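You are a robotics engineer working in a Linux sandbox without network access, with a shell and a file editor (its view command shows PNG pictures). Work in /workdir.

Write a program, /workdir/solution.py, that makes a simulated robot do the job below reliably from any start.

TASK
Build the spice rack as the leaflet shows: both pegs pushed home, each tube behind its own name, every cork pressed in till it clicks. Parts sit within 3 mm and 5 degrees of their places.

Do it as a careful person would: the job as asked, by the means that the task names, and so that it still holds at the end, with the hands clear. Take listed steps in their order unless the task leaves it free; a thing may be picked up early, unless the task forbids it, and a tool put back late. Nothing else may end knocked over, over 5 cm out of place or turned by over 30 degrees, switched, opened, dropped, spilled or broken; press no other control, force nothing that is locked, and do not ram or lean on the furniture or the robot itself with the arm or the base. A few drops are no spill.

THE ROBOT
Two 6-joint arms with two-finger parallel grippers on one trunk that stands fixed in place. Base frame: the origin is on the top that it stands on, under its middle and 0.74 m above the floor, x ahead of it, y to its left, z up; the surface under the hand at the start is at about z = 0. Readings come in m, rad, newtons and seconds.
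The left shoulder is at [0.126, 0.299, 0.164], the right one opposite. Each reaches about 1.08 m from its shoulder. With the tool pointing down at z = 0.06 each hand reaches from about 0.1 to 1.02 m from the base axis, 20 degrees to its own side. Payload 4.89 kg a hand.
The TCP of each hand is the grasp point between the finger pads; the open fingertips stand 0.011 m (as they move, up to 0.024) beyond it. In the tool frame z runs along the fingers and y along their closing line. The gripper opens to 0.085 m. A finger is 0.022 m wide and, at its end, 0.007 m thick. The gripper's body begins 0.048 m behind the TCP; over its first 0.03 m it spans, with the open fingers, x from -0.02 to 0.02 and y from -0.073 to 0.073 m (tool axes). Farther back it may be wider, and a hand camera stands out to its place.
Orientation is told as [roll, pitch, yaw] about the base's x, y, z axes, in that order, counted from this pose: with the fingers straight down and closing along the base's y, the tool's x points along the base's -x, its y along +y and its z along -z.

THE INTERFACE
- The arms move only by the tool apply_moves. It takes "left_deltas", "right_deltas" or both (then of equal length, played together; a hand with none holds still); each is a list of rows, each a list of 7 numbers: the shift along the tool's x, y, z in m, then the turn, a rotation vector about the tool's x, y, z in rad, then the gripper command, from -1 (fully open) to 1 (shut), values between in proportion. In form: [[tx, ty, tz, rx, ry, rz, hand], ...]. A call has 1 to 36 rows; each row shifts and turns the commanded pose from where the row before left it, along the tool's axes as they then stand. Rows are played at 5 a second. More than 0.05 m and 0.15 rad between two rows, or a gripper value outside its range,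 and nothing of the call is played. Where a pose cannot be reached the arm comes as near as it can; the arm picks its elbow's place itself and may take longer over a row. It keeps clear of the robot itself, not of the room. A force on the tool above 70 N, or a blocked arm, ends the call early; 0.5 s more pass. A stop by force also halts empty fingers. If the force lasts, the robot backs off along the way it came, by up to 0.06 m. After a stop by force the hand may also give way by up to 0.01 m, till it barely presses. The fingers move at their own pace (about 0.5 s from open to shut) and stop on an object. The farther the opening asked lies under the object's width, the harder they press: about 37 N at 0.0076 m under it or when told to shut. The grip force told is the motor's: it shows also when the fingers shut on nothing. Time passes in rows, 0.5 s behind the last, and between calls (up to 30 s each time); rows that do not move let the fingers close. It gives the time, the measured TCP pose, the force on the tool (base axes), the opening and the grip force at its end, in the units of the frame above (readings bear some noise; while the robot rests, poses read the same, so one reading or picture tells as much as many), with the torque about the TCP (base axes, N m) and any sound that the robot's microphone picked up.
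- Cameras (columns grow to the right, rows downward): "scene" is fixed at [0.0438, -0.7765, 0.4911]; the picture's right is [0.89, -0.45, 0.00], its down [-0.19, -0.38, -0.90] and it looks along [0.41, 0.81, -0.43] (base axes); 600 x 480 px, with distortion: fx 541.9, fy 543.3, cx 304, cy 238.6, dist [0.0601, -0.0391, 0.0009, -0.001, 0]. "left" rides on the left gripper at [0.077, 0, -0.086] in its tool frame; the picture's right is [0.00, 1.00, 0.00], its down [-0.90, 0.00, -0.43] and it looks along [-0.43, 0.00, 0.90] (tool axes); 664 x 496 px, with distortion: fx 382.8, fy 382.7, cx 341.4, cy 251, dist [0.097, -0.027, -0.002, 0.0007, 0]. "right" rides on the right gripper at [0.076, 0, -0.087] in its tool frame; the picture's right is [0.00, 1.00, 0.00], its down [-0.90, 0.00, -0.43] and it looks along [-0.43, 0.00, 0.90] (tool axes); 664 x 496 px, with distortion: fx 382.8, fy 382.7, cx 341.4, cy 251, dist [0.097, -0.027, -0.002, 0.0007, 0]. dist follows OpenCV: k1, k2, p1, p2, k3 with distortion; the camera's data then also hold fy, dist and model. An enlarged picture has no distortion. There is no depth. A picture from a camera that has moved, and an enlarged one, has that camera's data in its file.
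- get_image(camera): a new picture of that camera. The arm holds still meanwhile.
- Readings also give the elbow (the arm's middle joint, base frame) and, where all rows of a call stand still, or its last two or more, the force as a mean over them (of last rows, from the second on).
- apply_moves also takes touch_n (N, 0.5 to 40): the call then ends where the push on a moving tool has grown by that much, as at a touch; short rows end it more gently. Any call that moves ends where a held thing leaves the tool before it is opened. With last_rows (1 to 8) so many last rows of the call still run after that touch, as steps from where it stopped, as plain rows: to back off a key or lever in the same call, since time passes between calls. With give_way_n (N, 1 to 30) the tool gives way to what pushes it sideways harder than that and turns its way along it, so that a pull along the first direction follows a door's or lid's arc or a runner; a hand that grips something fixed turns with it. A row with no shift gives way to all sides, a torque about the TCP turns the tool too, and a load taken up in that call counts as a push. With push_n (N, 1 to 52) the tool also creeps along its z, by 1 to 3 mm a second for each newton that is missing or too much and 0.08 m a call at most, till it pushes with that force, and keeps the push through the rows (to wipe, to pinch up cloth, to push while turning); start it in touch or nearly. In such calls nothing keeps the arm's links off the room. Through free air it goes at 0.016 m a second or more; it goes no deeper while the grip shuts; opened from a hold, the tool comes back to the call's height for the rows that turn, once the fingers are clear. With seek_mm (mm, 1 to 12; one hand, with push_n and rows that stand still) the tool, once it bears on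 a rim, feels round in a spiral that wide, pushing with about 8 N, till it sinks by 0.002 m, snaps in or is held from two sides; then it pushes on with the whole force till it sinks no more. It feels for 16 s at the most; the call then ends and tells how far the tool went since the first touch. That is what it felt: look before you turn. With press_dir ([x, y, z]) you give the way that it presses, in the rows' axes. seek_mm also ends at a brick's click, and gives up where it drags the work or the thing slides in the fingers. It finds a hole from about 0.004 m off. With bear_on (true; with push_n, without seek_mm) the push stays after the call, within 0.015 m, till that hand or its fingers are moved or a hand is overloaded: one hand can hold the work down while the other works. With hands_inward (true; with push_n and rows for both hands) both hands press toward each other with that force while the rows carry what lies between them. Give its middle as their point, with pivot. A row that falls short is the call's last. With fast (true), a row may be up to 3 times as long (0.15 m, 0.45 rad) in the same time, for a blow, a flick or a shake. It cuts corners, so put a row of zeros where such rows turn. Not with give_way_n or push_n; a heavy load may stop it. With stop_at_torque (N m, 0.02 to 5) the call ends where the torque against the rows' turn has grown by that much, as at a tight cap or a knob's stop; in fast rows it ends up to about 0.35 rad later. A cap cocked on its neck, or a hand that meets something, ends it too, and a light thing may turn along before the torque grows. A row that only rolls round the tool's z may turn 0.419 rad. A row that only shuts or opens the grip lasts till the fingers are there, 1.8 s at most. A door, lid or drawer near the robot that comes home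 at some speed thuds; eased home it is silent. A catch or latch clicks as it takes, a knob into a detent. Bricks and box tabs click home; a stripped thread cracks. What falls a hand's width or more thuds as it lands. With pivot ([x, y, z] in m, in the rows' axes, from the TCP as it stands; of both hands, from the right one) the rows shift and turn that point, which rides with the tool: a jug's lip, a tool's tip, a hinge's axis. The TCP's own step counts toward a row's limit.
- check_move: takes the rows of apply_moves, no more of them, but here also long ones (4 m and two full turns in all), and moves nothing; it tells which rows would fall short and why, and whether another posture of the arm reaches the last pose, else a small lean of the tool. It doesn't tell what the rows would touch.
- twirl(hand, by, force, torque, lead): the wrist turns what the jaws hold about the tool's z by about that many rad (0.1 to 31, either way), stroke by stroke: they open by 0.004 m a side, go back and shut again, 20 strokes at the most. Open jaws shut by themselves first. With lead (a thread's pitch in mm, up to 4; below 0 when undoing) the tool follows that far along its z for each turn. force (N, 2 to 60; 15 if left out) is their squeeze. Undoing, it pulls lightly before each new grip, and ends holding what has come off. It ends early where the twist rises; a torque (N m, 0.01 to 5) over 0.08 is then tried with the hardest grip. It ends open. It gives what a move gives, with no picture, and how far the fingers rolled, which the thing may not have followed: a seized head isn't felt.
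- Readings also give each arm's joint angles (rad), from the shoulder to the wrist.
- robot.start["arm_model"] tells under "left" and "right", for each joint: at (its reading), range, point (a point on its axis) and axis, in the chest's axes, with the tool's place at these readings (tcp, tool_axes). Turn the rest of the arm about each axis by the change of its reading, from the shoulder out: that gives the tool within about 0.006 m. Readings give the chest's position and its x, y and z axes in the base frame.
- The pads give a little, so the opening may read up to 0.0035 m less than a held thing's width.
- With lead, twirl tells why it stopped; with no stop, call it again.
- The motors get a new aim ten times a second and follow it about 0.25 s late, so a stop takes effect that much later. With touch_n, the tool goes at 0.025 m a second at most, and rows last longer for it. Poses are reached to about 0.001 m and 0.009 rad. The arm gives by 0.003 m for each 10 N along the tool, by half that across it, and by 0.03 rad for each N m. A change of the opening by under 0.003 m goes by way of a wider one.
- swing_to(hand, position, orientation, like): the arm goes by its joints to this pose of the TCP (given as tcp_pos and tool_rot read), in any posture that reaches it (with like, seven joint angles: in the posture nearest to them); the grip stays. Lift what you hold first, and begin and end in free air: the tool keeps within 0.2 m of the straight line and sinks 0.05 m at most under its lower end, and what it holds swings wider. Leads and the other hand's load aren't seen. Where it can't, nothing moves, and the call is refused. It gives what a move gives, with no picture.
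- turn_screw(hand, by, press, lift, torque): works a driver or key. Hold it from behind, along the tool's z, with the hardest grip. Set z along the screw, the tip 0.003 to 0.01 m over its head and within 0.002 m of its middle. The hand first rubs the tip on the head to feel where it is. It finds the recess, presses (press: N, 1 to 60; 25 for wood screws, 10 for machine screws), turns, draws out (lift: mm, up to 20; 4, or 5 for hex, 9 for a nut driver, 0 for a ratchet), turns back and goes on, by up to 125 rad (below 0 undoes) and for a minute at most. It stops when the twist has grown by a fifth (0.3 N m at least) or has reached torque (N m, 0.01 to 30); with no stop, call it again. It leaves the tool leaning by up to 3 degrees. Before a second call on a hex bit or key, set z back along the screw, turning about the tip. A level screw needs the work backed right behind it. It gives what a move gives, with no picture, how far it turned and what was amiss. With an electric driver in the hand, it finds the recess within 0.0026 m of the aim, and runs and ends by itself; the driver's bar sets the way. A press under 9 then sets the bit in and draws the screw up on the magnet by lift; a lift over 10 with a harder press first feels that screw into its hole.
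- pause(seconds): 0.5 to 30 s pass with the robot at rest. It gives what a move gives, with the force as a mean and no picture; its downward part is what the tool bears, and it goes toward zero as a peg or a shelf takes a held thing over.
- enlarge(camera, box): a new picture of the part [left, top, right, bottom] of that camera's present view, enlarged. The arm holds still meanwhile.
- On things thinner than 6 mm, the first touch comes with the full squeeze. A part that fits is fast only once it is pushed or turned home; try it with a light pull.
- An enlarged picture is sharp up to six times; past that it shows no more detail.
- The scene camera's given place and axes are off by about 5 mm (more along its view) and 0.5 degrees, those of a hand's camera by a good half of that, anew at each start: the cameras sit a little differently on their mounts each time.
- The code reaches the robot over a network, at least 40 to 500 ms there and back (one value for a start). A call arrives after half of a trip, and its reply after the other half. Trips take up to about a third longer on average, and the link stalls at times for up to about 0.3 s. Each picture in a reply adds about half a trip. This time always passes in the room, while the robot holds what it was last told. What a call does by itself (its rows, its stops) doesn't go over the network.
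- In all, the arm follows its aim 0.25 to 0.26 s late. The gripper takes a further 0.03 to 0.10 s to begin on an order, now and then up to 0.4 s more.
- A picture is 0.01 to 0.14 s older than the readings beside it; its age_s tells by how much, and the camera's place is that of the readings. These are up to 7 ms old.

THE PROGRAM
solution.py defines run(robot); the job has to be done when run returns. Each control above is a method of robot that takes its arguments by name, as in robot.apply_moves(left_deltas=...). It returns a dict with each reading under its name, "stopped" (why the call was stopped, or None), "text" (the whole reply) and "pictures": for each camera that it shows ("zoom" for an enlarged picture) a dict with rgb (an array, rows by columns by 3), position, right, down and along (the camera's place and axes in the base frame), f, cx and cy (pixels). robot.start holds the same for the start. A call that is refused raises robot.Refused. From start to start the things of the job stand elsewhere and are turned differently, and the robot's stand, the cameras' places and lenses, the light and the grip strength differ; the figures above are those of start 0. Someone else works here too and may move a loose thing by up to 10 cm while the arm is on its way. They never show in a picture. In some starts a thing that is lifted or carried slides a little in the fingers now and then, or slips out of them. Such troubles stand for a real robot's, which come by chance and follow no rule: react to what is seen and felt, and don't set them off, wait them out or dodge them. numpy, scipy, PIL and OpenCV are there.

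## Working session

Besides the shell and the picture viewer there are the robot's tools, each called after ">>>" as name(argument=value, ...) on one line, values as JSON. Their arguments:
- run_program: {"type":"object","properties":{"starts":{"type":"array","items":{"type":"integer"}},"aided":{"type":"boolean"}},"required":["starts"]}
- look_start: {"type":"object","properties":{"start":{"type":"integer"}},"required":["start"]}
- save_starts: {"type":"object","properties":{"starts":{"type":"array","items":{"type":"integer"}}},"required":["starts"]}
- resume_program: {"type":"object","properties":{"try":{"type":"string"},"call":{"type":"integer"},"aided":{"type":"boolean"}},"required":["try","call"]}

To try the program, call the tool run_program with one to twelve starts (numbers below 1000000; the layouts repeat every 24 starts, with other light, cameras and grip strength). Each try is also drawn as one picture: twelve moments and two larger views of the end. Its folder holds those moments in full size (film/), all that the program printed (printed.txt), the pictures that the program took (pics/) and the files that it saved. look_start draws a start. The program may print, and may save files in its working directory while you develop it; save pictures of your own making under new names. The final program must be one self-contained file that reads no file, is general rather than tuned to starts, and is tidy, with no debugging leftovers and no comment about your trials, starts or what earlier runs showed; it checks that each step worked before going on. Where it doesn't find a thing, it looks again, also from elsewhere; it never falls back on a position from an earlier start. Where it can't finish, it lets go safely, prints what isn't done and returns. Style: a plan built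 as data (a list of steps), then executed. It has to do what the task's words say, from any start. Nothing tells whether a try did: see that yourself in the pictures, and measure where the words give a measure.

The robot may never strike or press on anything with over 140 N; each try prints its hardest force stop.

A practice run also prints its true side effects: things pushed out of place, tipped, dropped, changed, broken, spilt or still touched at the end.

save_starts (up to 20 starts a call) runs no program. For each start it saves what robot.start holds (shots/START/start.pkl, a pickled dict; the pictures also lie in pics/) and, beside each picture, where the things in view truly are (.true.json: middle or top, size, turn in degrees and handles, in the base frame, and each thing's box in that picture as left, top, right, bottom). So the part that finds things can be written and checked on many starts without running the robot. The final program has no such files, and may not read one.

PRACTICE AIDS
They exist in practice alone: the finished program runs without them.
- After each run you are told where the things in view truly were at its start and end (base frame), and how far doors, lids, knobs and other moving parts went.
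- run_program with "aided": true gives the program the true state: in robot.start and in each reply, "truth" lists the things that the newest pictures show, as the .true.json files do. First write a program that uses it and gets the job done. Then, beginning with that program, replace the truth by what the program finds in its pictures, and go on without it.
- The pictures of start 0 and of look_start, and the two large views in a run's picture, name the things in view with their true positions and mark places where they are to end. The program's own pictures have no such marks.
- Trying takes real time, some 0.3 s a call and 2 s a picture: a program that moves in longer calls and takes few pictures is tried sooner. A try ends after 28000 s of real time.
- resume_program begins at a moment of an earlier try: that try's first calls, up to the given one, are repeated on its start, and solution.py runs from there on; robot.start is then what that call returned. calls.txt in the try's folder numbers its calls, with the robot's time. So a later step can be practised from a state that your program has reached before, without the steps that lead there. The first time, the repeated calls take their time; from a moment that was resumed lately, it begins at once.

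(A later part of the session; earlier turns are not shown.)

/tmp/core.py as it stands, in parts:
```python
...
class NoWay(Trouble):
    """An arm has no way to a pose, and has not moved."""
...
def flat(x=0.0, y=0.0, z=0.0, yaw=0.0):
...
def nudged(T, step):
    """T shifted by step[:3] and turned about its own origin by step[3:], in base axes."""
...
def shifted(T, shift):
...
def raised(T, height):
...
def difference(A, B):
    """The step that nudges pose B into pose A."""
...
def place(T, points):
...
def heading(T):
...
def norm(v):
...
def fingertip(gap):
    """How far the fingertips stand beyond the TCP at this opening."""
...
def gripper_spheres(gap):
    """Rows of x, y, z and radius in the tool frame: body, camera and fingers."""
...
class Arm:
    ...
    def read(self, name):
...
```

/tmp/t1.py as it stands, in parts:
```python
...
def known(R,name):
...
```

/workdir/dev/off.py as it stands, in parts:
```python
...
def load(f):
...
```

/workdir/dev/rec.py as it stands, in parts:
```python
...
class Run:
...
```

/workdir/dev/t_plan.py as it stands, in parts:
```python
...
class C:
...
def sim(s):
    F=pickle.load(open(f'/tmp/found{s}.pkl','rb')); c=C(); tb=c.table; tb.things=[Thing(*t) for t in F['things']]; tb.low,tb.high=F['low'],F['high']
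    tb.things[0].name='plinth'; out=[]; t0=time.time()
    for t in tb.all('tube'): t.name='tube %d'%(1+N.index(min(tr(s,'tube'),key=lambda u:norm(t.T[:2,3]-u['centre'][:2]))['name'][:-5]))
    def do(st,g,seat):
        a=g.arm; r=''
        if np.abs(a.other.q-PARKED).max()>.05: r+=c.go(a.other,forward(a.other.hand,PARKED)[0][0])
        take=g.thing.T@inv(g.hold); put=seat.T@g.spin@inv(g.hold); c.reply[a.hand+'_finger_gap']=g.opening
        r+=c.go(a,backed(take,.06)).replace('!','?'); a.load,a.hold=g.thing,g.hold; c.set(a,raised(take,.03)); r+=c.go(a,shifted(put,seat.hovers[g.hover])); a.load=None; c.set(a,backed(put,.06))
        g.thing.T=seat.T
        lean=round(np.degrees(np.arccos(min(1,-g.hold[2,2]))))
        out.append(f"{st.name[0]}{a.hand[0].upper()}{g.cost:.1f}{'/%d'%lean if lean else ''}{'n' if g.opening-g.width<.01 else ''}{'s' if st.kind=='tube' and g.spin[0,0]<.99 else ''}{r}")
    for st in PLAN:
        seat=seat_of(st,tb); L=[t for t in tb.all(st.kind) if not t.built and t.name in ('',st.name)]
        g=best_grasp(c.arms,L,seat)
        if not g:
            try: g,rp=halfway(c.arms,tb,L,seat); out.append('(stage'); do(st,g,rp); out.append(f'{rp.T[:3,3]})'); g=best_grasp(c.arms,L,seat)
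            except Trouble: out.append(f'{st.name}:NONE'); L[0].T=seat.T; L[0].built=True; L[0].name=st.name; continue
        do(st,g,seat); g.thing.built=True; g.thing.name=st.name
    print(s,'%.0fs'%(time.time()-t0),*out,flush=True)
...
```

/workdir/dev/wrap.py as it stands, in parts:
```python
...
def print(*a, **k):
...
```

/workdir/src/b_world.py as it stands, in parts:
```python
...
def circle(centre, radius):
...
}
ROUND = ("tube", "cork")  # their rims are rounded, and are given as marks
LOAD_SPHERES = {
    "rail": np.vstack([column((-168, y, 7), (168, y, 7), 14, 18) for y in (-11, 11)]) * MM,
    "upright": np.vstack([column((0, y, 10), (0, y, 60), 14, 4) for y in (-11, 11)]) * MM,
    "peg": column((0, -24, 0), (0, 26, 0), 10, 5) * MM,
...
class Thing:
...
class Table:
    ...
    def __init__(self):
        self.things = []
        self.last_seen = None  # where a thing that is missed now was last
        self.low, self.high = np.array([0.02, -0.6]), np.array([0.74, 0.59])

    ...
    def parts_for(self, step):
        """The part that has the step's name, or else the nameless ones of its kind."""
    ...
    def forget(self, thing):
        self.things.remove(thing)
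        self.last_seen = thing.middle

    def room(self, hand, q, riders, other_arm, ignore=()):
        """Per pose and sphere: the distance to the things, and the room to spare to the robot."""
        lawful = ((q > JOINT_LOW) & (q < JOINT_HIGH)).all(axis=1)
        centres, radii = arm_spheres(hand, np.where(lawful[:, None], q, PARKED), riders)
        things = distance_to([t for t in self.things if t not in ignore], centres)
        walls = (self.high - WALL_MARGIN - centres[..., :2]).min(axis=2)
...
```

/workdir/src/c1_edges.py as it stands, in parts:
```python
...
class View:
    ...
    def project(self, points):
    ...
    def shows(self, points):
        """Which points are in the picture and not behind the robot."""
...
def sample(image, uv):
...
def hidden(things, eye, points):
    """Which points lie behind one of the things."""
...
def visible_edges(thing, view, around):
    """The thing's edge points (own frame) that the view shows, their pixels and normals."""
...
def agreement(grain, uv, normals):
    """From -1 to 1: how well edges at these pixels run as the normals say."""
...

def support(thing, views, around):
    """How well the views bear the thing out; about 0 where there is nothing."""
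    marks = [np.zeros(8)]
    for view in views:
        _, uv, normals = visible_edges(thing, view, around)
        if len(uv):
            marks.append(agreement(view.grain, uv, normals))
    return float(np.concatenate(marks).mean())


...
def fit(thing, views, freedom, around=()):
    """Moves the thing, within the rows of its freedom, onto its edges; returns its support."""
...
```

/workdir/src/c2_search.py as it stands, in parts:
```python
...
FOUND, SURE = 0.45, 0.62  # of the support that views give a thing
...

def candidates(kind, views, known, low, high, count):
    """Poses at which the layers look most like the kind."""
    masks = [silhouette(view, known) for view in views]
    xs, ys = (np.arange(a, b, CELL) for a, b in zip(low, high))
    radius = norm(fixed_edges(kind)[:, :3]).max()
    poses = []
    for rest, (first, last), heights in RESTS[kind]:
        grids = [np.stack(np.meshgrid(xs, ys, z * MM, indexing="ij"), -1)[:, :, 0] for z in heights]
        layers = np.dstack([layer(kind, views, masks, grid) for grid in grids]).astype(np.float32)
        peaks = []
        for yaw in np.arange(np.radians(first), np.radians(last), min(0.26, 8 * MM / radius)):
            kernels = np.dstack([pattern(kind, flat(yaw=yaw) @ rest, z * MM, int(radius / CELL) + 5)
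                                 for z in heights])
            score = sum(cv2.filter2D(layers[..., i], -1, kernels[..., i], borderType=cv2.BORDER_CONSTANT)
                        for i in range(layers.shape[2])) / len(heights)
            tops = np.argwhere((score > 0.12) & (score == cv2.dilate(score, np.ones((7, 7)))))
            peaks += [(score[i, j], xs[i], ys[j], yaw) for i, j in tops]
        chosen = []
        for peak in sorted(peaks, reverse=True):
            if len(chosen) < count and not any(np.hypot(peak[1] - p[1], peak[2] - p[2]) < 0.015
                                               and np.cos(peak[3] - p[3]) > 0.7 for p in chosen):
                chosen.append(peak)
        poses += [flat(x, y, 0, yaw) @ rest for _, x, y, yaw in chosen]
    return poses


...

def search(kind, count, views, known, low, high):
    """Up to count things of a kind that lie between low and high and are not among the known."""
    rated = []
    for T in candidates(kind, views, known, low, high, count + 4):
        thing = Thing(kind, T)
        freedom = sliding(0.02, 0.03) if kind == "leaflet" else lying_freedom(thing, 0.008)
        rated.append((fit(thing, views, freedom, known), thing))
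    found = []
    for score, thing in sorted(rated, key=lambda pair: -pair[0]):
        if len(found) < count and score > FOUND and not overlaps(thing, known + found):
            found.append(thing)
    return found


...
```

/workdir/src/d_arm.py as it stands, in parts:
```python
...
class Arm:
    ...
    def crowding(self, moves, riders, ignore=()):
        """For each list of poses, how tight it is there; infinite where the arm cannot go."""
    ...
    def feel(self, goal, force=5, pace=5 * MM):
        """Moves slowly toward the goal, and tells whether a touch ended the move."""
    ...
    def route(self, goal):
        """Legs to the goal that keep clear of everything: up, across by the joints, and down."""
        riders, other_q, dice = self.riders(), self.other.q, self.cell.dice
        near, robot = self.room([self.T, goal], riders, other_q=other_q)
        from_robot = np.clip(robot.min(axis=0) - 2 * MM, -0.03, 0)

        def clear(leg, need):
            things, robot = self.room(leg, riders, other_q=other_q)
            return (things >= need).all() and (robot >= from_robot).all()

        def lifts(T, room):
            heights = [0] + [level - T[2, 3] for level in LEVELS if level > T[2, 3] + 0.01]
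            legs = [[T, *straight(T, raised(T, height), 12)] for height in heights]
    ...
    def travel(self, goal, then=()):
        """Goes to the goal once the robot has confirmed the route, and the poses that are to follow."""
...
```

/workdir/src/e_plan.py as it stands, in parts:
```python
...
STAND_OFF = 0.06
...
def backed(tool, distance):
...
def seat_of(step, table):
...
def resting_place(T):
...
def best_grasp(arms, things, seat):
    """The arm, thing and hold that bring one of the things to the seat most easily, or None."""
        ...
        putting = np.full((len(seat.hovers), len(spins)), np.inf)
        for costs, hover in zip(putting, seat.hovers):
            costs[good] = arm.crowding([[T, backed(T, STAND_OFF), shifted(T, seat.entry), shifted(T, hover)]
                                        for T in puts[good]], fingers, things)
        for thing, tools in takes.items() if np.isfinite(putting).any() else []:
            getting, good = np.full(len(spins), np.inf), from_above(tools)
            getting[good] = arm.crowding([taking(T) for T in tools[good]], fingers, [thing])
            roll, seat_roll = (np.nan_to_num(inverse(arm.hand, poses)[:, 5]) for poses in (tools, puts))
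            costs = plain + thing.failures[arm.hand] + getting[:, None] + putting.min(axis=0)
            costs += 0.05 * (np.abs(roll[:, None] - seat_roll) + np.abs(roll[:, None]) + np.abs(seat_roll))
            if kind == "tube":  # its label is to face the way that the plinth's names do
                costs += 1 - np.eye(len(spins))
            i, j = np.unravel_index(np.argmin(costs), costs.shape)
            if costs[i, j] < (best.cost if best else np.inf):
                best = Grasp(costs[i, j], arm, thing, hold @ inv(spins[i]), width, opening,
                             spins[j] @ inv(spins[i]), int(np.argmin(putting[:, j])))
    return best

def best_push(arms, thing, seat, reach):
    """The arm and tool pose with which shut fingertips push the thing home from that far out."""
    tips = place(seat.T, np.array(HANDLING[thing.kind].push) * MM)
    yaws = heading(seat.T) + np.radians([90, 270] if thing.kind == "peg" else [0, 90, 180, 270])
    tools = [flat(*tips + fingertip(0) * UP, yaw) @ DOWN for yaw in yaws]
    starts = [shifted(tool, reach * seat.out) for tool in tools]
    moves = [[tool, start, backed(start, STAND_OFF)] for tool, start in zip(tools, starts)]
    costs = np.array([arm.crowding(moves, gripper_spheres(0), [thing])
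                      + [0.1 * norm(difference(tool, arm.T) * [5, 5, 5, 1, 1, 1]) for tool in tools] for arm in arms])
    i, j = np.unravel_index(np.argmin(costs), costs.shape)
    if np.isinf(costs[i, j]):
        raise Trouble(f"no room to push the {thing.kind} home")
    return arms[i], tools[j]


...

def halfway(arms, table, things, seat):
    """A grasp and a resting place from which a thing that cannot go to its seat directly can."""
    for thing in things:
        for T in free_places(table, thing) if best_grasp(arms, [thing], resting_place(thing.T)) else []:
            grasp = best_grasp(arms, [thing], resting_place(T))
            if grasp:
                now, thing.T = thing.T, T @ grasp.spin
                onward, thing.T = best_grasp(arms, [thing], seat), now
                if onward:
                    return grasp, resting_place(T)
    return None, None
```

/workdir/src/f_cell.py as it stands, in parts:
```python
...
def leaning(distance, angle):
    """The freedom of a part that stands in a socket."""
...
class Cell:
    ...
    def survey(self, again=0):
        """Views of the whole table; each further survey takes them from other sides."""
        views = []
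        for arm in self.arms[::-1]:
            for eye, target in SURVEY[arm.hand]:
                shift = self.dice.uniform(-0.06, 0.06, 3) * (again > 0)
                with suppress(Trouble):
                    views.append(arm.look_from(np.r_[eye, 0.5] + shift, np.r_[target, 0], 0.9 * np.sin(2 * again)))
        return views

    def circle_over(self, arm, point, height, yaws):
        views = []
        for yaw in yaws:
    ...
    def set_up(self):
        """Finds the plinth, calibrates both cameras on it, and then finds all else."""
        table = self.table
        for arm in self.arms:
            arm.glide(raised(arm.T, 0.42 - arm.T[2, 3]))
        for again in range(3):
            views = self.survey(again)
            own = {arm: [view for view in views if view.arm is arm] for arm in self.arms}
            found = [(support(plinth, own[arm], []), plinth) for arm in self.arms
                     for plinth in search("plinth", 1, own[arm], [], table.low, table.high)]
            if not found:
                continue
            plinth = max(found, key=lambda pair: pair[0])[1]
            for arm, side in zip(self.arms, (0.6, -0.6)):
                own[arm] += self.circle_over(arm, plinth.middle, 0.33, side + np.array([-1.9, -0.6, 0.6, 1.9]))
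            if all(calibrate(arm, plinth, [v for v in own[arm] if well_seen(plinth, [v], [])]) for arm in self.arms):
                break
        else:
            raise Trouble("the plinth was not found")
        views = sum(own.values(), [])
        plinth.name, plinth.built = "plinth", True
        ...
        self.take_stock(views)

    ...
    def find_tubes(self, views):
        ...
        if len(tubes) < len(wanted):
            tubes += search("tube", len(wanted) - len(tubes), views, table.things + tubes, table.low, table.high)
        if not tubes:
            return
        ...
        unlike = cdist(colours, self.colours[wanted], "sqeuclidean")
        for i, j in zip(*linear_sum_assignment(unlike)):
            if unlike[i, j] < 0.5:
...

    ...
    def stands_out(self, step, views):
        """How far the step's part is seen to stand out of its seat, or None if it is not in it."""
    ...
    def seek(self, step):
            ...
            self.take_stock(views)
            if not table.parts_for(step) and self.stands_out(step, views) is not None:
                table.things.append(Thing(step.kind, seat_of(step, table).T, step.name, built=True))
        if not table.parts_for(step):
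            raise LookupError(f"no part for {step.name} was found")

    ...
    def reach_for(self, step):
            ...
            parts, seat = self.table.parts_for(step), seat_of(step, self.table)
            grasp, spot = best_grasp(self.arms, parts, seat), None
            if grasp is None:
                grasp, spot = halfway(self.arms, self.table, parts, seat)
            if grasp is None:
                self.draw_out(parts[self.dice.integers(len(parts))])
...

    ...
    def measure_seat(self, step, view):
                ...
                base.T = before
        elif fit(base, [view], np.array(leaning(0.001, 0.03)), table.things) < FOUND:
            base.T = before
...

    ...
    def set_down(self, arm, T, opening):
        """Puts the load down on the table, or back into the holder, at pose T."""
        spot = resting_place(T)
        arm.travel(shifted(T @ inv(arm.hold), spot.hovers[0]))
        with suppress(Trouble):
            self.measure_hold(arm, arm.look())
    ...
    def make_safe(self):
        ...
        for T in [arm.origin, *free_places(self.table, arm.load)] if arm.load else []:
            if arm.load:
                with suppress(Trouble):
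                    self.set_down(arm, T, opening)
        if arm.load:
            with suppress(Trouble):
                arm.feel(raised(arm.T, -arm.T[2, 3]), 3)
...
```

View /workdir/dev/a.png

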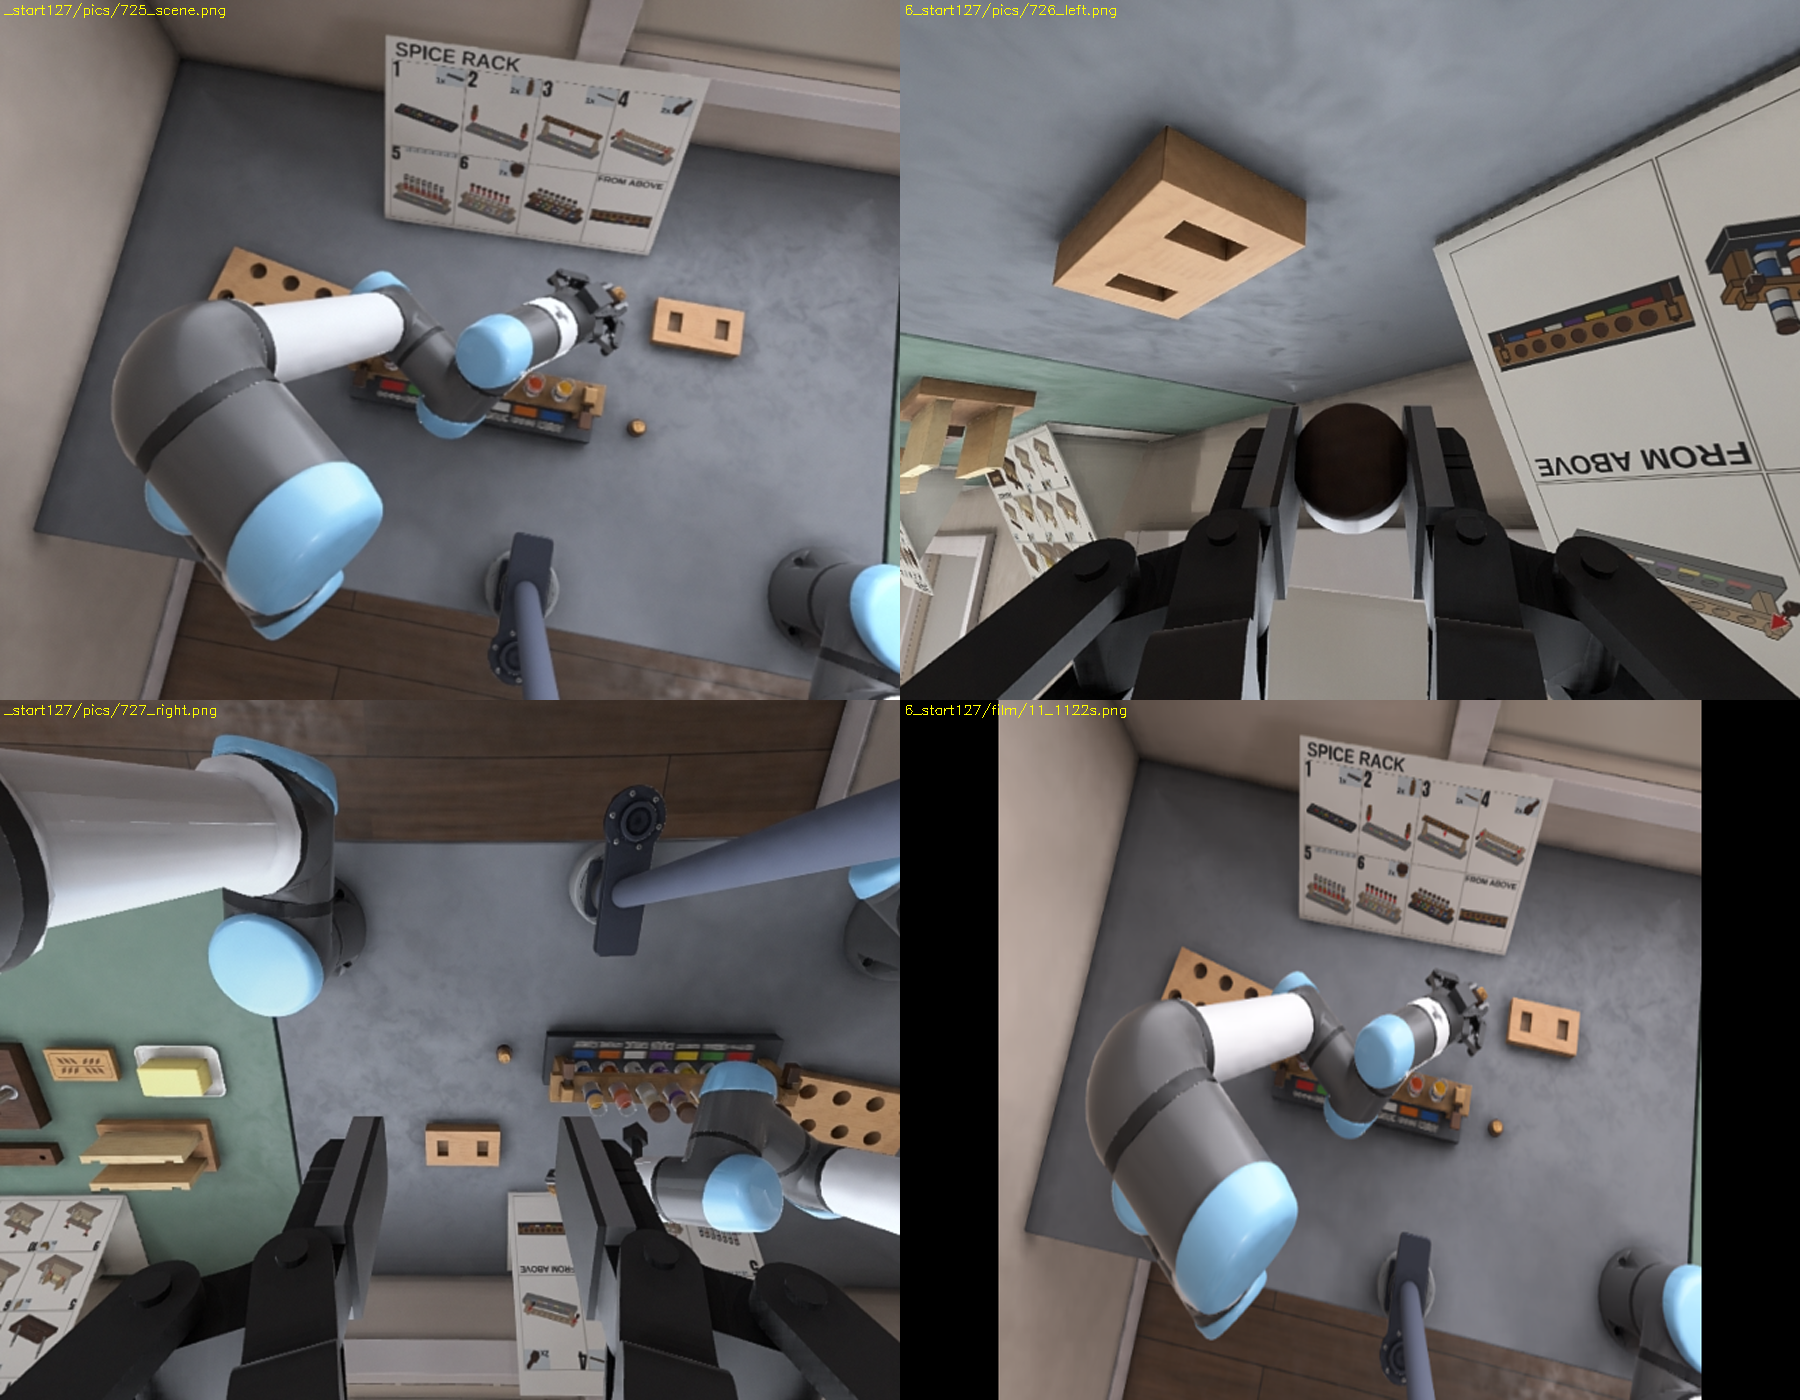

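```bash
cd /workdir; python3 - <<'E'
import re,glob,numpy as np
for f in sorted(glob.glob('runs/025*/log.txt')):
    L=open(f).read().split('\n'); best=0; kind=None; felt=False; o=[]
    for i,l in enumerate(L):
        m=re.search(r'fit stands_out (\w+) v(\S+(?: \d+,?\]?)*) s=(\S+)',l)
        if m: best=max(best,float(m[3])); kind=m[1]; multi=',' in m[2] or '[' not in m[2]
        if l.strip().startswith('short'): felt=True
        if l.startswith('!!') : felt=False
        if l.strip().startswith('out '):
            if kind=='tube' and best>.45 and (not felt or best<.66): o.append(f"{'F' if felt else ''}{'m' if multi else ''}{best}:{l.split()[1]}")
            best=0
    print(f[5:17],' '.join(o[:16]))
E
ls /tmp/found*.pkl | wc -l; ls /tmp/found*.pkl | tr -d '\n'; echo; cat dev/off.py | head -30; sed -n 30,50p dev/t_plan.py; sed -n 905,1000p runs/025_start124/log.txt | grep -v "fit " | cut -c1-150 | uniq -c | head -30
```

```text
025_start123 m0.52:-6.8 0.87:-3.3 m0.48:-4.2 0.66:-3.9
025_start124 m0.76:5.1 m0.47:0.3
025_start125 F0.63:1.7
025_start127 m0.7:1.3 0.73:-1.6 0.76:0.9
025_start128 m0.79:1.8 0.74:-1.9 0.76:1.8
025_start129 m0.76:-12.9 m0.55:-12.1 0.65:-7.8 m0.48:-2.5 0.68:-6.3
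025_start130 F0.6:1.2 m0.71:-3.5 m0.71:-0.1 0.74:1.2
025_start131 
025_start132 m0.58:-15.7 m0.51:-8.9 m0.6:-17.0 m0.64:-20.9 m0.56:-12.6 m0.62:-19.7 m0.58:-17.1 m0.58:-14.3
025_start133 m0.79:0.4 0.74:-8.3 0.78:1.3
19
/tmp/found0.pkl/tmp/found1.pkl/tmp/found12.pkl/tmp/found13.pkl/tmp/found15.pkl/tmp/found17.pkl/tmp/found18.pkl/tmp/found20.pkl/tmp/found21.pkl/tmp/found22.pkl/tmp/found26.pkl/tmp/found3.pkl/tmp/found34.pkl/tmp/found35.pkl/tmp/found4.pkl/tmp/found5.pkl/tmp/found7.pkl/tmp/found8.pkl/tmp/found9.pkl
import glob,pickle,time,sys,os
os.chdir('/workdir'); sys.path.insert(0,'/workdir/dev')
for f in sorted(glob.glob('/workdir/src/[abc]*.py')): exec(compile(open(f).read(),f,'exec'))
FOUND=globals().get('FOUND',0.25)
from mont import mont
TRUTH=pickle.load(open('/workdir/dev/truth.pkl','rb'))
np.set_printoptions(precision=2,suppress=True,linewidth=170)
class A:
    def __init__(s,h): s.hand=h; s.mount=np.zeros(6)
def spheres(q,gap=.085):
    S=[TRUNK]
    for h in HANDS:
        c,r=arm_spheres(h,q[h],gripper_spheres(gap)); S+=[np.c_[c[0],r],FEET[h]]
    return np.vstack(S)
def load(f):
    o=pickle.load(open(f,'rb')); arms={h:A(h) for h in HANDS}
    return arms,[View(x['pic'],arms[x['hand']],spheres(x['q'])) for x in o]
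SETS={int(f.split('start')[1].split('/')[0]):f for f in sorted(glob.glob('/workdir/runs/01[56]_start*/survey.pkl'))}
def tr(s,name): return [t for t in TRUTH[s%24] if name in t['name']]
def draw(view,things,around=(),k=1):
    im=view.rgb[:,:,::-1].astype(np.uint8).copy(); im=cv2.resize(im,None,fx=k,fy=k,interpolation=cv2.INTER_CUBIC)
    for t in things:
        for u in (visible_edges(t,view,list(around) or things)[1]+.5)*k-.5: cv2.circle(im,(int(u[0]*16),int(u[1]*16)),10,(0,255,0),-1,cv2.LINE_AA,4)
    return im
            except Trouble: out.append(f'{st.name}:NONE'); L[0].T=seat.T; L[0].built=True; L[0].name=st.name; continue
        do(st,g,seat); g.thing.built=True; g.thing.name=st.name
    print(s,'%.0fs'%(time.time()-t0),*out,flush=True)
for s in sys.argv[1:]: sim(int(s))
      1    HOLD cork v195 [ 4.9 -2.9 -7.5  0.6  2.9  1. ]
      1    short None
      1    check 972 's body; short by 0.053 m and 0.192 rad; no clear posture reaches the last pose from here; it does with the tool turned by [0.087, -0.192
      1    check 973 t's body; short by 0.009 m and 0.14 rad; no clear posture reaches the last pose from here; it does with the tool turned by [0.087, -0.192
      1    check 974 's body; short by 0.017 m and 0.157 rad; no clear posture reaches the last pose from here; it does with the tool turned by [0.087, -0.192
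      1    call 977 t=1650 left travel F=[ 0.6 -0.5  0.3] gap=0.0281 the left forearm leant on something, up to 65 N hardest press of base, trunk or arm so fa
      1    check 978 t hand would fall short: row 26, 27, 28, 29 (row 26: the arm would meet the robot's body; short by 0.008 m and 0.14 rad; another posture 
      1    check 979 left hand would fall short: row 28, 29 (row 28: the arm would meet the robot's body; short by 0.028 m and 0.105 rad; another posture of t
      1    check 980  hand would fall short: row 26, 27, 28, 29 (row 26: the arm would meet the robot's body; short by 0.025 m and 0.192 rad; another posture 
      1    call 982 t=1660 left travel F=[ 0.1 -0.1 -0.3] gap=0.0281 the left forearm leant on something, up to 15 N hardest press of base, trunk or arm so fa
      1    call 983 t=1665 left travel F=[-0.1 -0.5 -0.8] gap=0.0281 hardest press of base, trunk or arm so far: 62 N
      1    HOLD cork v196 [ 0.6 -0.1  0.  -0.4  7.3 -0.4]
      1    short None
      1    call 986 t=1672 left travel F=[-0.2  0.1 -0.2] gap=0.0281 hardest press of base, trunk or arm so far: 62 N
      1    HOLD cork v197 [ 0.3 -0.4  0.  -0.1  7.9 -0.1]
      1    short None
      1    check 988 's body; short by 0.006 m and 0.017 rad; no clear posture reaches the last pose from here; it does with the tool turned by [0.087, 0.122,
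      1    check 989 's body; short by 0.013 m and 0.052 rad; no clear posture reaches the last pose from here; it does with the tool turned by [0.087, 0.122,
      1    check 990 's body; short by 0.004 m and 0.017 rad; no clear posture reaches the last pose from here; it does with the tool turned by [0.087, 0.122,
      1    call 992 t=1684 left travel F=[ 0.   0.5 -0.4] gap=0.0275 hardest press of base, trunk or arm so far: 62 N
      1    call 993 t=1689 left travel F=[0.3 0.7 0.2] gap=0.0275 the left wrist leant on something, up to 41 N hardest press of base, trunk or arm so far: 62
      1    check 994  short: row 23, 24, 25, 26, 27, 28, 29, 30 (row 23: the arm would meet the robot's body; short by 0.011 m and 0.105 rad; another posture 
      1    check 995 left hand would fall short: row 29, 30 (row 29: the arm would meet the robot's body; short by 0.004 m and 0.017 rad; another posture of t
      1    check 996 left hand would fall short: row 23, 24 (row 23: the arm would meet the robot's body; short by 0.006 m and 0.087 rad; another posture of t
      1    call 998 t=1700 left travel F=[ 0.5 -0.3  0.5] gap=0.0275 the left wrist leant on something, up to 83 N hardest press of base, trunk or arm so far:
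      1    call 1000 t=1707 left travel F=[ 0.8 -0.7  0. ] gap=0.0259 hardest press of base, trunk or arm so far: 62 N
      1    call 1001 t=1714 left travel F=[ 0.1 -0.4 -0.4] gap=0.0259 hardest press of base, trunk or arm so far: 62 N
      1    HOLD cork v198 [0.4 0.5 0.  0.1 8.3 0.1]
      1    short None
      1    call 1003 t=1721 left make_safe F=[-0.4 -0.3  0.6] gap=0.0259 hardest press of base, trunk or arm so far: 62 N stopped in row 13 (left hand): the f
```

```bash
cd /workdir; cp -r src /tmp/src_025; python3 - <<'E'
def edit(p,*pairs):
    s=open(p).read()
    for a,b in pairs:
        assert s.count(a)==1,(p,a,s.count(a))
        s=s.replace(a,b)
    open(p,'w').write(s)
edit('src/b_world.py',
('''ROUND = ("tube", "cork")  # their rims are rounded, and are given as marks
''','''ROUND = ("tube", "cork")  # their rims are rounded, and are given as marks
CORK_SKIN = np.vstack([np.c_[circle((0, 0, z), r)[::2, :3], np.full(12, pale)]  # 1 on the plug, -1 on the cap
                       for z, r, pale in ((-0.1, 4, 1), (6, 9.6, 1), (18.5, 13, -1), (25.1, 8, -1), (25.1, 3, -1))])
'''),
('''        self.things = []
''','''        self.things, self.forgotten = [], []
'''),
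('''        self.things.remove(thing)
        self.last_seen = thing.middle
''','''        self.things.remove(thing)
        self.forgotten.append(thing)
        self.last_seen = thing.middle

    def doubts(self, thing):
        """How often a thing of this kind was taken to be at this place, and then missed."""
        return sum(t.kind == thing.kind and norm(t.middle - thing.middle) < 0.015 for t in self.forgotten)
'''))
edit('src/c1_edges.py',
('''def support(thing, views, around):
    """How well the views bear the thing out; about 0 where there is nothing."""
    marks = [np.zeros(8)]
    for view in views:
        _, uv, normals = visible_edges(thing, view, around)
        if len(uv):
            marks.append(agreement(view.grain, uv, normals))
''','''def off_colour(cork, view, around):
    """The share of a cork's surface on which the view shows the cap's hue for the plug's, or the reverse."""
    points = place(cork.T, CORK_SKIN[:, :3])
    shown = view.shows(points) & ~hidden([*around, cork], view.eye, points)
    paleness = (sample(view.tone, view.project(points)) - view.table_tone)[:, 2]
    return (shown & (paleness * CORK_SKIN[:, 3] < -0.02)).sum() / max(shown.sum(), 1)


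def support(thing, views, around):
    """How well the views bear the thing out; about 0 where there is nothing."""
    marks = [np.zeros(8)]
    for view in views:
        _, uv, normals = visible_edges(thing, view, around)
        if len(uv):
            wrong = max(0, off_colour(thing, view, around) - 0.15) if thing.kind == "cork" else 0
            marks.append(agreement(view.grain, uv, normals) - 0.7 * wrong)
'''))
edit('src/c2_search.py',
('def candidates(kind, views, known, low, high, count):','def candidates(kind, views, known, low, high, count):'),
('''def search(kind, count, views, known, low, high):
    """Up to count things of a kind that lie between low and high and are not among the known."""
    rated = []
    for T in candidates(kind, views, known, low, high, count + 4):''','''def search(kind, count, views, known, table):
    """Up to count things of a kind that lie on the table and are not among the known."""
    rated = []
    for T in candidates(kind, views, known, table.low, table.high, count + 4):'''),
('rated.append((fit(thing, views, freedom, known), thing))','rated.append((fit(thing, views, freedom, known) - 0.06 * table.doubts(thing), thing))'))
s=open('src/f_cell.py').read().replace('table.low, table.high)','table)'); open('src/f_cell.py','w').write(s)
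edit('src/d_arm.py',
('''        from_robot = np.clip''','''        if near[1].min() < 0:
            raise NoWay(f"no room for the {self.hand} arm at its goal")
        from_robot = np.clip'''))
edit('src/e_plan.py',
('''            costs = plain + thing.failures[arm.hand] + getting[:, None] + putting.min(axis=0)
''','''            tried = thing.failures[arm.hand] + arm.cell.table.doubts(thing)
            costs = plain + tried + getting[:, None] + putting.min(axis=0)
'''),
('''    yaws = heading(seat.T) + np.radians([90, 270] if thing.kind == "peg" else [0, 90, 180, 270])
    tools = [flat(*tips + fingertip(0) * UP, yaw) @ DOWN for yaw in yaws]
    starts = [shifted(tool, reach * seat.out) for tool in tools]
    moves = [[tool, start, backed(start, STAND_OFF)] for tool, start in zip(tools, starts)]
    costs = np.array([arm.crowding(moves, gripper_spheres(0), [thing])
                      + [0.1 * norm(difference(tool, arm.T) * [5, 5, 5, 1, 1, 1]) for tool in tools] for arm in arms])
''','''    tools = [backed(nudged(flat(*tips, heading(seat.T) + yaw) @ DOWN, np.r_[0, 0, 0, angle * seat.out]), fingertip(0))
             for yaw, angle in product(np.radians([90, 270]), np.radians(np.arange(-90, 90, 15)))]
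    tools = [tool for tool in tools if tool[2, 2] < -0.6]
    starts = [shifted(tool, reach * seat.out) for tool in tools]
    moves = [[tool, start, backed(start, STAND_OFF)] for tool, start in zip(tools, starts)]
    costs = np.array([arm.crowding(moves, gripper_spheres(0), [thing])
                      + [0.1 * norm(difference(tool, arm.T) * [5, 5, 5, 1, 1, 1]) + 4 * norm(tool[:2, 2])
                         for tool in tools] for arm in arms])
'''),
('''def halfway(arms, table, things, seat):
    """A grasp and a resting place from which a thing that cannot go to its seat directly can."""
''','''def halfway(arms, table, things, seat, limit):
    """A grasp and a resting place from which a thing goes on to its seat at a cost under the limit."""
'''),
('''                if onward:
                    return grasp, resting_place(T)
    return None, None
''','''                if onward and onward.cost < limit:
                    return grasp, resting_place(T)
    return None


def best_way(arms, table, things, seat):
    """A grasp, or None, and where to set the thing down first if it lies badly for its seat."""
    direct = best_grasp(arms, things, seat)
    if direct and direct.hold[2, 2] < -0.8:
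        return direct, None
    return halfway(arms, table, things, seat, direct.cost - 2 if direct else np.inf) or (direct, None)
'''))
edit('src/f_cell.py',
('''            grasp, spot = best_grasp(self.arms, parts, seat), None
            if grasp is None:
                grasp, spot = halfway(self.arms, self.table, parts, seat)
''','''            grasp, spot = best_way(self.arms, self.table, parts, seat)
'''),
('''            if not table.parts_for(step) and self.stands_out(step, views) is not None:
                table.things.append(Thing(step.kind, seat_of(step, table).T, step.name, built=True))
''','''            fallen_in = Thing(step.kind, seat_of(step, table).T, step.name, built=True)
            if not table.parts_for(step) and table.doubts(fallen_in) < 2 and self.stands_out(step, views) is not None:
                table.things.append(fallen_in)
'''),
('''        spot = resting_place(T)
        arm.travel(shifted(T @ inv(arm.hold), spot.hovers[0]))
''','''        spot, tool = resting_place(T), T @ inv(arm.hold)
        if np.isinf(arm.crowding([[tool, backed(tool, STAND_OFF)]], gripper_spheres(opening))):
            raise NoWay(f"no room to put the {arm.load.kind} down there")
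        arm.travel(shifted(tool, spot.hovers[0]), then=[tool, backed(tool, STAND_OFF)])
'''),
('''        if arm.load:
            with suppress(Trouble):
                arm.feel(raised(arm.T, -arm.T[2, 3]), 3)
        if arm.load:
''','''        with suppress(Trouble):
            while arm.load and np.isfinite(arm.crowding([[raised(arm.T, -0.01)]], gripper_spheres(opening))):
                if arm.feel(raised(arm.T, -0.01), 3):
                    break
        if arm.load:
'''),
('''        elif fit(base, [view], np.array(leaning(0.001, 0.03)), table.things) < FOUND:''','''        elif fit(base, [view], np.array(leaning(0.001, 0.03)), table.things) < FOUND - 0.1:'''))
E
cat dev/t_survey.py; grep -n "low, table.high\|table.low" src/f_cell.py
```

```text
exec(open('/workdir/dev/off.py').read())
for f in ('d_arm','e_plan','f_cell'): exec(compile(open(f'/workdir/src/{f}.py').read(),f,'exec'))
M=pickle.load(open('dev/mounts.pkl','rb'))
NAME={'plinth':'plinth','rail':'rail','upright':'upright','peg':'peg','cork':'stopper','tube':'tube'}
N=['red pepper','oregano','turmeric','cajun','garlic','cayenne','curry']
class R: start={}
for s in ([int(a) for a in sys.argv[1:]] or SETS):
    arms,V=load(SETS[s]); t0=time.time(); c=Cell(R()); tb=c.table
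    own={arms[h]:[v for v in V if v.arm is arms[h]] for h in HANDS}
    found=[(support(p,vs[:4],[]),p) for a,vs in own.items() for p in search('plinth',1,vs[:4],[],tb.low,tb.high)]
    plinth=max(found,key=lambda p:p[0])[1]
    ok=[calibrate(a,plinth,[v for v in vs if well_seen(plinth,[v],[])]) for a,vs in own.items()]
    dm=max(np.abs((arms[h].mount-M[s][h])*[1,1,1,.3,.3,.3]).max() for h in HANDS)*1e3
    plinth.name,plinth.built='plinth',True
    tb.things=[plinth]+search('leaflet',1,V,[plinth],tb.low,tb.high)
    tb.high=np.array([border(V,tb.things,0,.66,.9) or tb.high[0],border(V,tb.things,1,.52,.9) or tb.high[1]]); tb.low[1]=border(V,tb.things,1,-.44,-.8) or tb.low[1]
    c.colours=patch_colours(plinth,V,tb.things); c.take_stock(V); K=tb.things
    err={}
    for k,n in NAME.items():
        e=[min([norm((t.middle if k!='upright' else place(t.T,[0,0,.0505]))[:2]-u['centre'][:2] if k!='peg' else t.T[:2,3]-u['centre'][:2]) for t in K if t.kind==k]+[9]) for u in tr(s,n)]
        err[k]=(sum(t.kind==k for t in K),round(max(e)*1e3,1))
    names=all(t.name=='tube %d'%(1+N.index(min(tr(s,'tube'),key=lambda u:norm(t.T[:2,3]-u['centre'][:2]))['name'][:-5])) for t in tb.all('tube'))
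    marg=[]
    for t in tb.all('cork'):
        o=[x for x in K if x is not t]; alt=[]
        for rest,yaws in ((RESTS['cork'][0][0],[0]),(RESTS['cork'][1][0],[0])):
            T=rest.copy(); T[:2,3]=t.middle[:2]; x=Thing('cork',T); alt.append(fit(x,V,lying_freedom(x,.004),o))
        marg.append((round(t.T[2,2]),round(alt[0],2),round(alt[1],2)))
    print(s,'%.0fs'%(time.time()-t0),ok,'dm%.1f'%dm,'names',names,' '.join(f'{k}:{a}/{e}' for k,(a,e) in err.items()),[m[0] for m in marg],'min up %.2f min diff %.2f'%(min(m[1] for m in marg),min(m[1]-m[2] for m in marg)),flush=True)
    pickle.dump(dict(things=[(t.kind,t.T) for t in K],low=tb.low,high=tb.high),open(f'/tmp/found{s}.pkl','wb'))
98:        table.low[1] = border(views, table.things, 1, -0.44, -0.8) or table.low[1]
```

```bash
cd /workdir; python3 - <<'E'
def edit(p,*pairs):
    s=open(p).read()
    for a,b in pairs:
        assert s.count(a)==1,(p,a,s.count(a))
        s=s.replace(a,b)
    open(p,'w').write(s)
edit('src/f_cell.py',
('search("tube", len(wanted) - len(tubes), views','search("tube", len(wanted) - len(tubes) + 1, views'),
('zip(*linear_sum_assignment(unlike)):','zip(*linear_sum_assignment(unlike + 0.1 * np.arange(len(tubes))[:, None])):'))
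s=open('dev/t_survey.py').read().replace(',tb.low,tb.high)',',tb)'); open('dev/t_survey.py','w').write(s)
s=open('dev/t_plan.py').read()
a=s.index('        g=best_grasp(c.arms,L,seat)\n'); b=s.index("    print(s,'%.0fs'")
s=s[:a]+'''        g,rp=best_way(c.arms,tb,L,seat)
        if rp: out.append('(stage'); do(st,g,rp); out.append(f'{rp.T[:3,3]})'); g,rp=best_way(c.arms,tb,L,seat)
        if not g: out.append(f'{st.name}:NONE'); L[0].T=seat.T; L[0].built=True; L[0].name=st.name; continue
        do(st,g,seat); g.thing.built=True; g.thing.name=st.name
        try:
            a,T=best_push(c.arms,g.thing,seat,.021 if st.kind=='peg' else .01); l=np.degrees(np.arccos(min(1,-T[2,2])))
            if l>1: out[-1]+=f'P{a.hand[0]}{l:.0f}'
        except Trouble: out[-1]+='NOPUSH'
'''+s[b:]
open('dev/t_plan.py','w').write(s)
E
export OMP_NUM_THREADS=1; (python3 dev/t_survey.py 0 1 3 4 5 7 8 9 12 13 > /tmp/a.txt 2>&1 &  python3 dev/t_survey.py 15 17 18 20 21 22 26 34 35 > /tmp/b.txt 2>&1; wait); cat /tmp/a.txt /tmp/b.txt | sed 's/\[True, True\]//' | cut -c1-230
```

```text
0 34s  dm0.0 names True plinth:1/0.5 rail:1/0.7 upright:2/0.9 peg:2/0.5 cork:7/1.1 tube:7/1.4 [1, 1, 1, 1, 1, 1, 1] min up 0.75 min diff 0.42
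1 33s  dm0.0 names True plinth:1/1.7 rail:1/1.6 upright:2/1.5 peg:2/0.8 cork:7/1.6 tube:7/1.8 [1, 1, 1, 1, 1, 1, 1] min up 0.73 min diff 0.51
3 35s  dm0.0 names True plinth:1/1.4 rail:1/1.6 upright:2/1.3 peg:2/1.4 cork:7/1.2 tube:7/2.2 [1, 1, 1, 1, 1, 1, 1] min up 0.76 min diff 0.59
4 35s  dm0.0 names True plinth:1/0.9 rail:1/0.9 upright:2/1.4 peg:2/1.1 cork:7/1.7 tube:7/0.9 [1, 1, 1, 1, 1, 1, 1] min up 0.70 min diff 0.61
5 36s  dm0.0 names True plinth:1/0.9 rail:1/1.1 upright:2/1.5 peg:2/0.9 cork:7/0.5 tube:7/2.0 [1, 1, 1, 1, 1, 1, 1] min up 0.70 min diff 0.52
7 36s  dm0.1 names True plinth:1/1.3 rail:1/0.7 upright:2/1.1 peg:2/2.1 cork:7/1.0 tube:7/1.4 [1, 1, 1, 1, 1, 1, 1] min up 0.79 min diff 0.63
8 38s  dm0.0 names True plinth:1/0.8 rail:1/0.5 upright:2/0.4 peg:2/0.9 cork:7/0.8 tube:7/1.7 [1, 1, 1, 1, 1, 1, 1] min up 0.77 min diff 0.62
9 36s  dm0.3 names True plinth:1/0.8 rail:1/1.8 upright:2/1.7 peg:2/1.7 cork:7/1.4 tube:7/1.9 [1, 1, 1, 1, 1, 1, 1] min up 0.75 min diff 0.60
12 33s  dm0.0 names True plinth:1/0.7 rail:1/1.2 upright:2/1.2 peg:2/0.7 cork:7/1.2 tube:7/1.6 [1, 1, 1, 1, 1, 1, 1] min up 0.70 min diff 0.60
13 30s  dm0.1 names True plinth:1/1.3 rail:1/0.9 upright:2/1.2 peg:2/1.6 cork:7/1.2 tube:7/1.9 [1, 1, 1, 1, 1, 1, 1] min up 0.75 min diff 0.50
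15 37s  dm0.0 names True plinth:1/0.8 rail:1/0.5 upright:2/0.6 peg:2/0.8 cork:7/1.0 tube:7/0.8 [1, 1, 1, 1, 1, 1, 1] min up 0.80 min diff 0.60
17 33s  dm0.0 names True plinth:1/1.6 rail:1/1.7 upright:2/0.6 peg:2/1.7 cork:7/1.2 tube:7/2.1 [1, 1, 1, 1, 1, 1, 1] min up 0.78 min diff 0.64
18 33s  dm0.0 names True plinth:1/0.8 rail:1/1.5 upright:2/0.8 peg:2/2.0 cork:7/1.5 tube:7/1.8 [1, 1, 1, 1, 1, 1, 1] min up 0.77 min diff 0.59
20 32s  dm0.1 names True plinth:1/0.8 rail:1/1.2 upright:2/0.7 peg:2/1.3 cork:7/2.1 tube:7/1.8 [1, 1, 1, 1, 1, 1, 1] min up 0.67 min diff 0.54
21 38s  dm0.0 names True plinth:1/0.9 rail:1/0.6 upright:2/0.6 peg:2/1.2 cork:7/0.8 tube:7/1.3 [1, 1, 1, 1, 1, 1, 1] min up 0.74 min diff 0.56
22 34s  dm0.0 names True plinth:1/0.9 rail:1/0.8 upright:2/0.9 peg:2/0.9 cork:7/1.3 tube:7/1.4 [1, 1, 1, 1, 1, 1, 1] min up 0.79 min diff 0.51
26 36s  dm0.3 names True plinth:1/0.8 rail:1/1.0 upright:2/1.0 peg:2/1.1 cork:7/1.3 tube:7/1.7 [1, 1, 1, 1, 1, 1, 1] min up 0.72 min diff 0.62
34 36s  dm0.0 names True plinth:1/1.1 rail:1/0.8 upright:2/0.6 peg:2/1.6 cork:7/1.6 tube:7/2.5 [1, 1, 1, 1, 1, 1, 1] min up 0.69 min diff 0.52
35 33s  dm0.0 names True plinth:1/0.6 rail:1/0.6 upright:2/1.2 peg:2/1.4 cork:7/2.4 tube:7/1.4 [1, 1, 1, 1, 1, 1, 1] min up 0.65 min diff 0.52
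```

```bash
cd /workdir; cat > /tmp/m.py <<'E'
import sys; sys.path.insert(0,'/workdir/dev')
from rec import *
for r,s in (('024_start126',6),('024_start134',14),('024_start136',16),('024_start139',19)):
    st=Run(r).states[0]; pickle.dump(dict(things=[(k,T) for k,T,n,b in st[3]],low=st[5],high=st[6]),open(f'/tmp/found{s}.pkl','wb'))
E
python3 /tmp/m.py; export OMP_NUM_THREADS=1; (python3 dev/t_plan.py 13 0 1 3 4 5 6 7 8 9 12 > /tmp/a.txt 2>&1 &  python3 dev/t_plan.py 21 14 15 16 17 18 19 20 22 26 34 35 > /tmp/b.txt 2>&1; wait); cat /tmp/a.txt /tmp/b.txt | cut -c1-230
```

```text
13 10s uR0.1 uR1.6/15NOPUSH rR0.4 pR0.5 pR1.3/8 tL0.7v tL0.2 tL0.1 tL0.2 tL0.7/8 tL0.8/8 tL1.4/15vNOPUSH cL0.2 cL0.2 cL0.2 cL0.2 cR0.8 cR0.4 cR1.4/8NOPUSH
0 8s uR0.1 uR0.2 rR0.4 pR0.6 pR0.6 tL0.8 tL0.3 tL0.3 tL0.3 tL0.3 tL0.3 tL0.2 cL0.2 cL0.3 cL0.3 cL0.3 cL0.4 cL1.5/8 cL1.7
1 9s uR0.1 uR0.3 rR0.2 pR0.6 pR0.6 tL0.7 tL0.2 tL0.2 tL0.2 tL0.2 tL0.2 tL0.2 cL0.2 cL0.3 cL0.2 cL0.2 cL0.2 cL0.3 cL3.4/30
3 7s uL0.1 uL0.2 rL0.3 pR1.1 pR0.8 tL0.8 tL0.3 tL0.3 tL0.3 tL0.3 tL0.3 tL0.3 cL0.2 cL0.3 cL0.2 cL0.2 cL0.2 cL0.3 cL0.7
4 9s uR0.1 uL0.9 rL0.3 pL0.7 pL0.7 tL0.2 tL0.2 tL0.2 tL0.2 tL0.2 tL0.2 tL0.2 cL0.2 cL0.2 cL0.2 cL0.2 cL0.2 cL1.0/8 cL2.8/8
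5 7s uL0.1 uR0.6 rR0.3 pR0.7 pR0.8 tL0.8 tL0.2 tL0.4 tL0.3 tL0.3 tL0.3 tL0.2 cL0.2 cL0.3 cL0.3 cL0.3 cL0.3 cR0.7 cR0.5
6 9s uR0.1 uR0.1 rR0.3 pR0.7 pR0.9 tR0.6 tL0.7 tL0.3 tL0.2 tL0.2 tL0.2 tL0.2 cL0.2 cL0.2 cL0.5 cR0.7 cR0.2 cR0.2 cL2.1/8v
7 8s uL0.1 uL0.2 rL0.3 pR1.2 pR0.9 tL0.8 tL0.3 tL0.3 tL0.3 tL0.3 tL0.3 tL0.3 cL0.2 cL0.3 cL0.2 cL0.3 cL0.4 cL0.7 cL1.0
8 7s uL0.1 uL0.2 rL0.3 pR1.1 pR0.7 tL0.8 tL0.2 tL0.3 tL0.2 tL0.3 tL0.2 tL0.2 cL0.2 cL0.2 cL0.3 cL0.3 cL0.3 cL0.3 cL0.6
9 7s uL0.2v uL1.3/8 rL0.3 pL0.8 pL0.9 tL0.4 tL0.3 tL0.4 tL0.3 tL0.3 tL0.3 tL0.2 cL0.2 cL0.2 cL0.2 cL0.2 cL0.2 cL0.3 cL0.4
12 8s uL0.0 uL0.1 rR0.8 pR0.6 pR0.8 tR0.2 tL0.7 tL0.2 tL0.2 tL0.2 tL0.2 tL0.2 cL0.2 cL0.3 cL0.4 cR0.7 cR0.3 cR0.4 cR1.6/15
21 9s uR0.1 (stage uR3.3/135 [ 0.24 -0.11  0.02]) uL4.6/45v rL0.3 pR1.1 pR1.3/8 tL0.8 tL0.2 tL0.3 tL0.3 tL0.3 tL0.3 tL0.2 cL0.2 cL0.3 cL0.2 cL0.3 cL0.4 cL1.1 cL1.9/15
14 7s uL0.0 uL0.2 rL0.3 pR1.1 pR0.9 tL0.8 tL0.3 tL0.4 tL0.3 tL0.3 tL0.3 tL0.2 cL0.2 cL0.3 cL0.3 cL0.3 cL0.3 cL0.3 cL0.8
15 7s uL0.0 uL0.2 rL0.3 pR1.1 pR1.5/8 tL0.8 tL0.3 tL0.3 tL0.3 tL0.3 tL0.3 tL0.2 cL0.2 cL0.3 cL0.3 cL0.3 cL0.3 cL0.3 cL1.3/8
16 7s uR0.1 uL1.5vv rL0.3 pR1.2 pR0.8 tL0.8 tL0.3 tL0.3 tL0.3 tL0.3 tL0.3 tL0.2 cL0.2 cL0.3 cL0.2 cL0.2 cL0.2 cL0.2 cR0.7
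17 8s uR0.1 uL1.0vv rL0.3 pR1.1 pR0.6 tR0.4 tL0.7 tL0.2 tL0.2 tL0.2 tL0.2 tL0.2 cL0.2 cL0.2 cL0.3 cL0.2 cL0.3 cL0.7 cR1.9/15
18 10s uL0.1 uR0.7 rR0.3 pR0.8 pL1.2 tL0.4 tL0.3 tL0.3 tL0.3 tL0.8/8 tR0.9v tR0.7 cR0.2 cR0.2 cR0.2 cR0.3 cR1.3/8 cL1.4/8 cL2.9/15
19 7s uL0.1 uL0.1 rL0.3 pL0.7 pR1.1 tL0.8 tL0.2 tL0.3 tL0.3 tL0.3 tL0.3 tL0.2 cL0.2 cL0.2 cL0.2 cL0.3 cL0.4 cL0.4 cR0.7
20 11s uL0.2 uR1.3/8 rR0.2 pR0.5 pR0.6 tR0.5 tL0.8 tL0.3 tL0.9/8 tL0.9/8 tR0.9v tR0.6 cR0.2 cR0.2 cR0.2 cR0.2 cR0.3 cR1.4/8 cR3.7/30
22 7s uR0.1 uR0.2 rR0.3 pR0.8 pR0.9 tL0.8 tL0.2 tL0.3 tL0.3 tL0.3 tL0.3 tL0.2 cL0.2 cL0.2 cL0.2 cL0.2 cL0.2 cL0.3 cL0.4
26 8s uR0.1 uR0.3 rR0.3 pR0.6 pR0.7 tR0.2 tR0.7/8 tR0.7/8 tL0.7 tL0.2 tL0.2 tL0.2 cL0.2 cL0.2 cL0.2 cR0.7 cR0.2 cR0.3 cL2.0/15
34 9s uL0.1 uL0.2 rL0.3 pL0.7 pL0.7 tL0.3 tL0.2 tL0.3 tL0.3 tL0.3 tL0.3 tL0.2 cL0.2 cL0.2 cL0.2 cL0.2 cR0.7 cR0.3 cL2.3/8
35 8s uL0.0 uR1.9/8 rR0.3 pR0.6 pR0.9 tR0.3 tL0.7 tL0.2 tL0.2 tL0.2 tL0.2 tL0.2 cL0.2 cL0.2 cL0.2 cL0.3 cR0.7 cR1.0/8 cL1.5v
```

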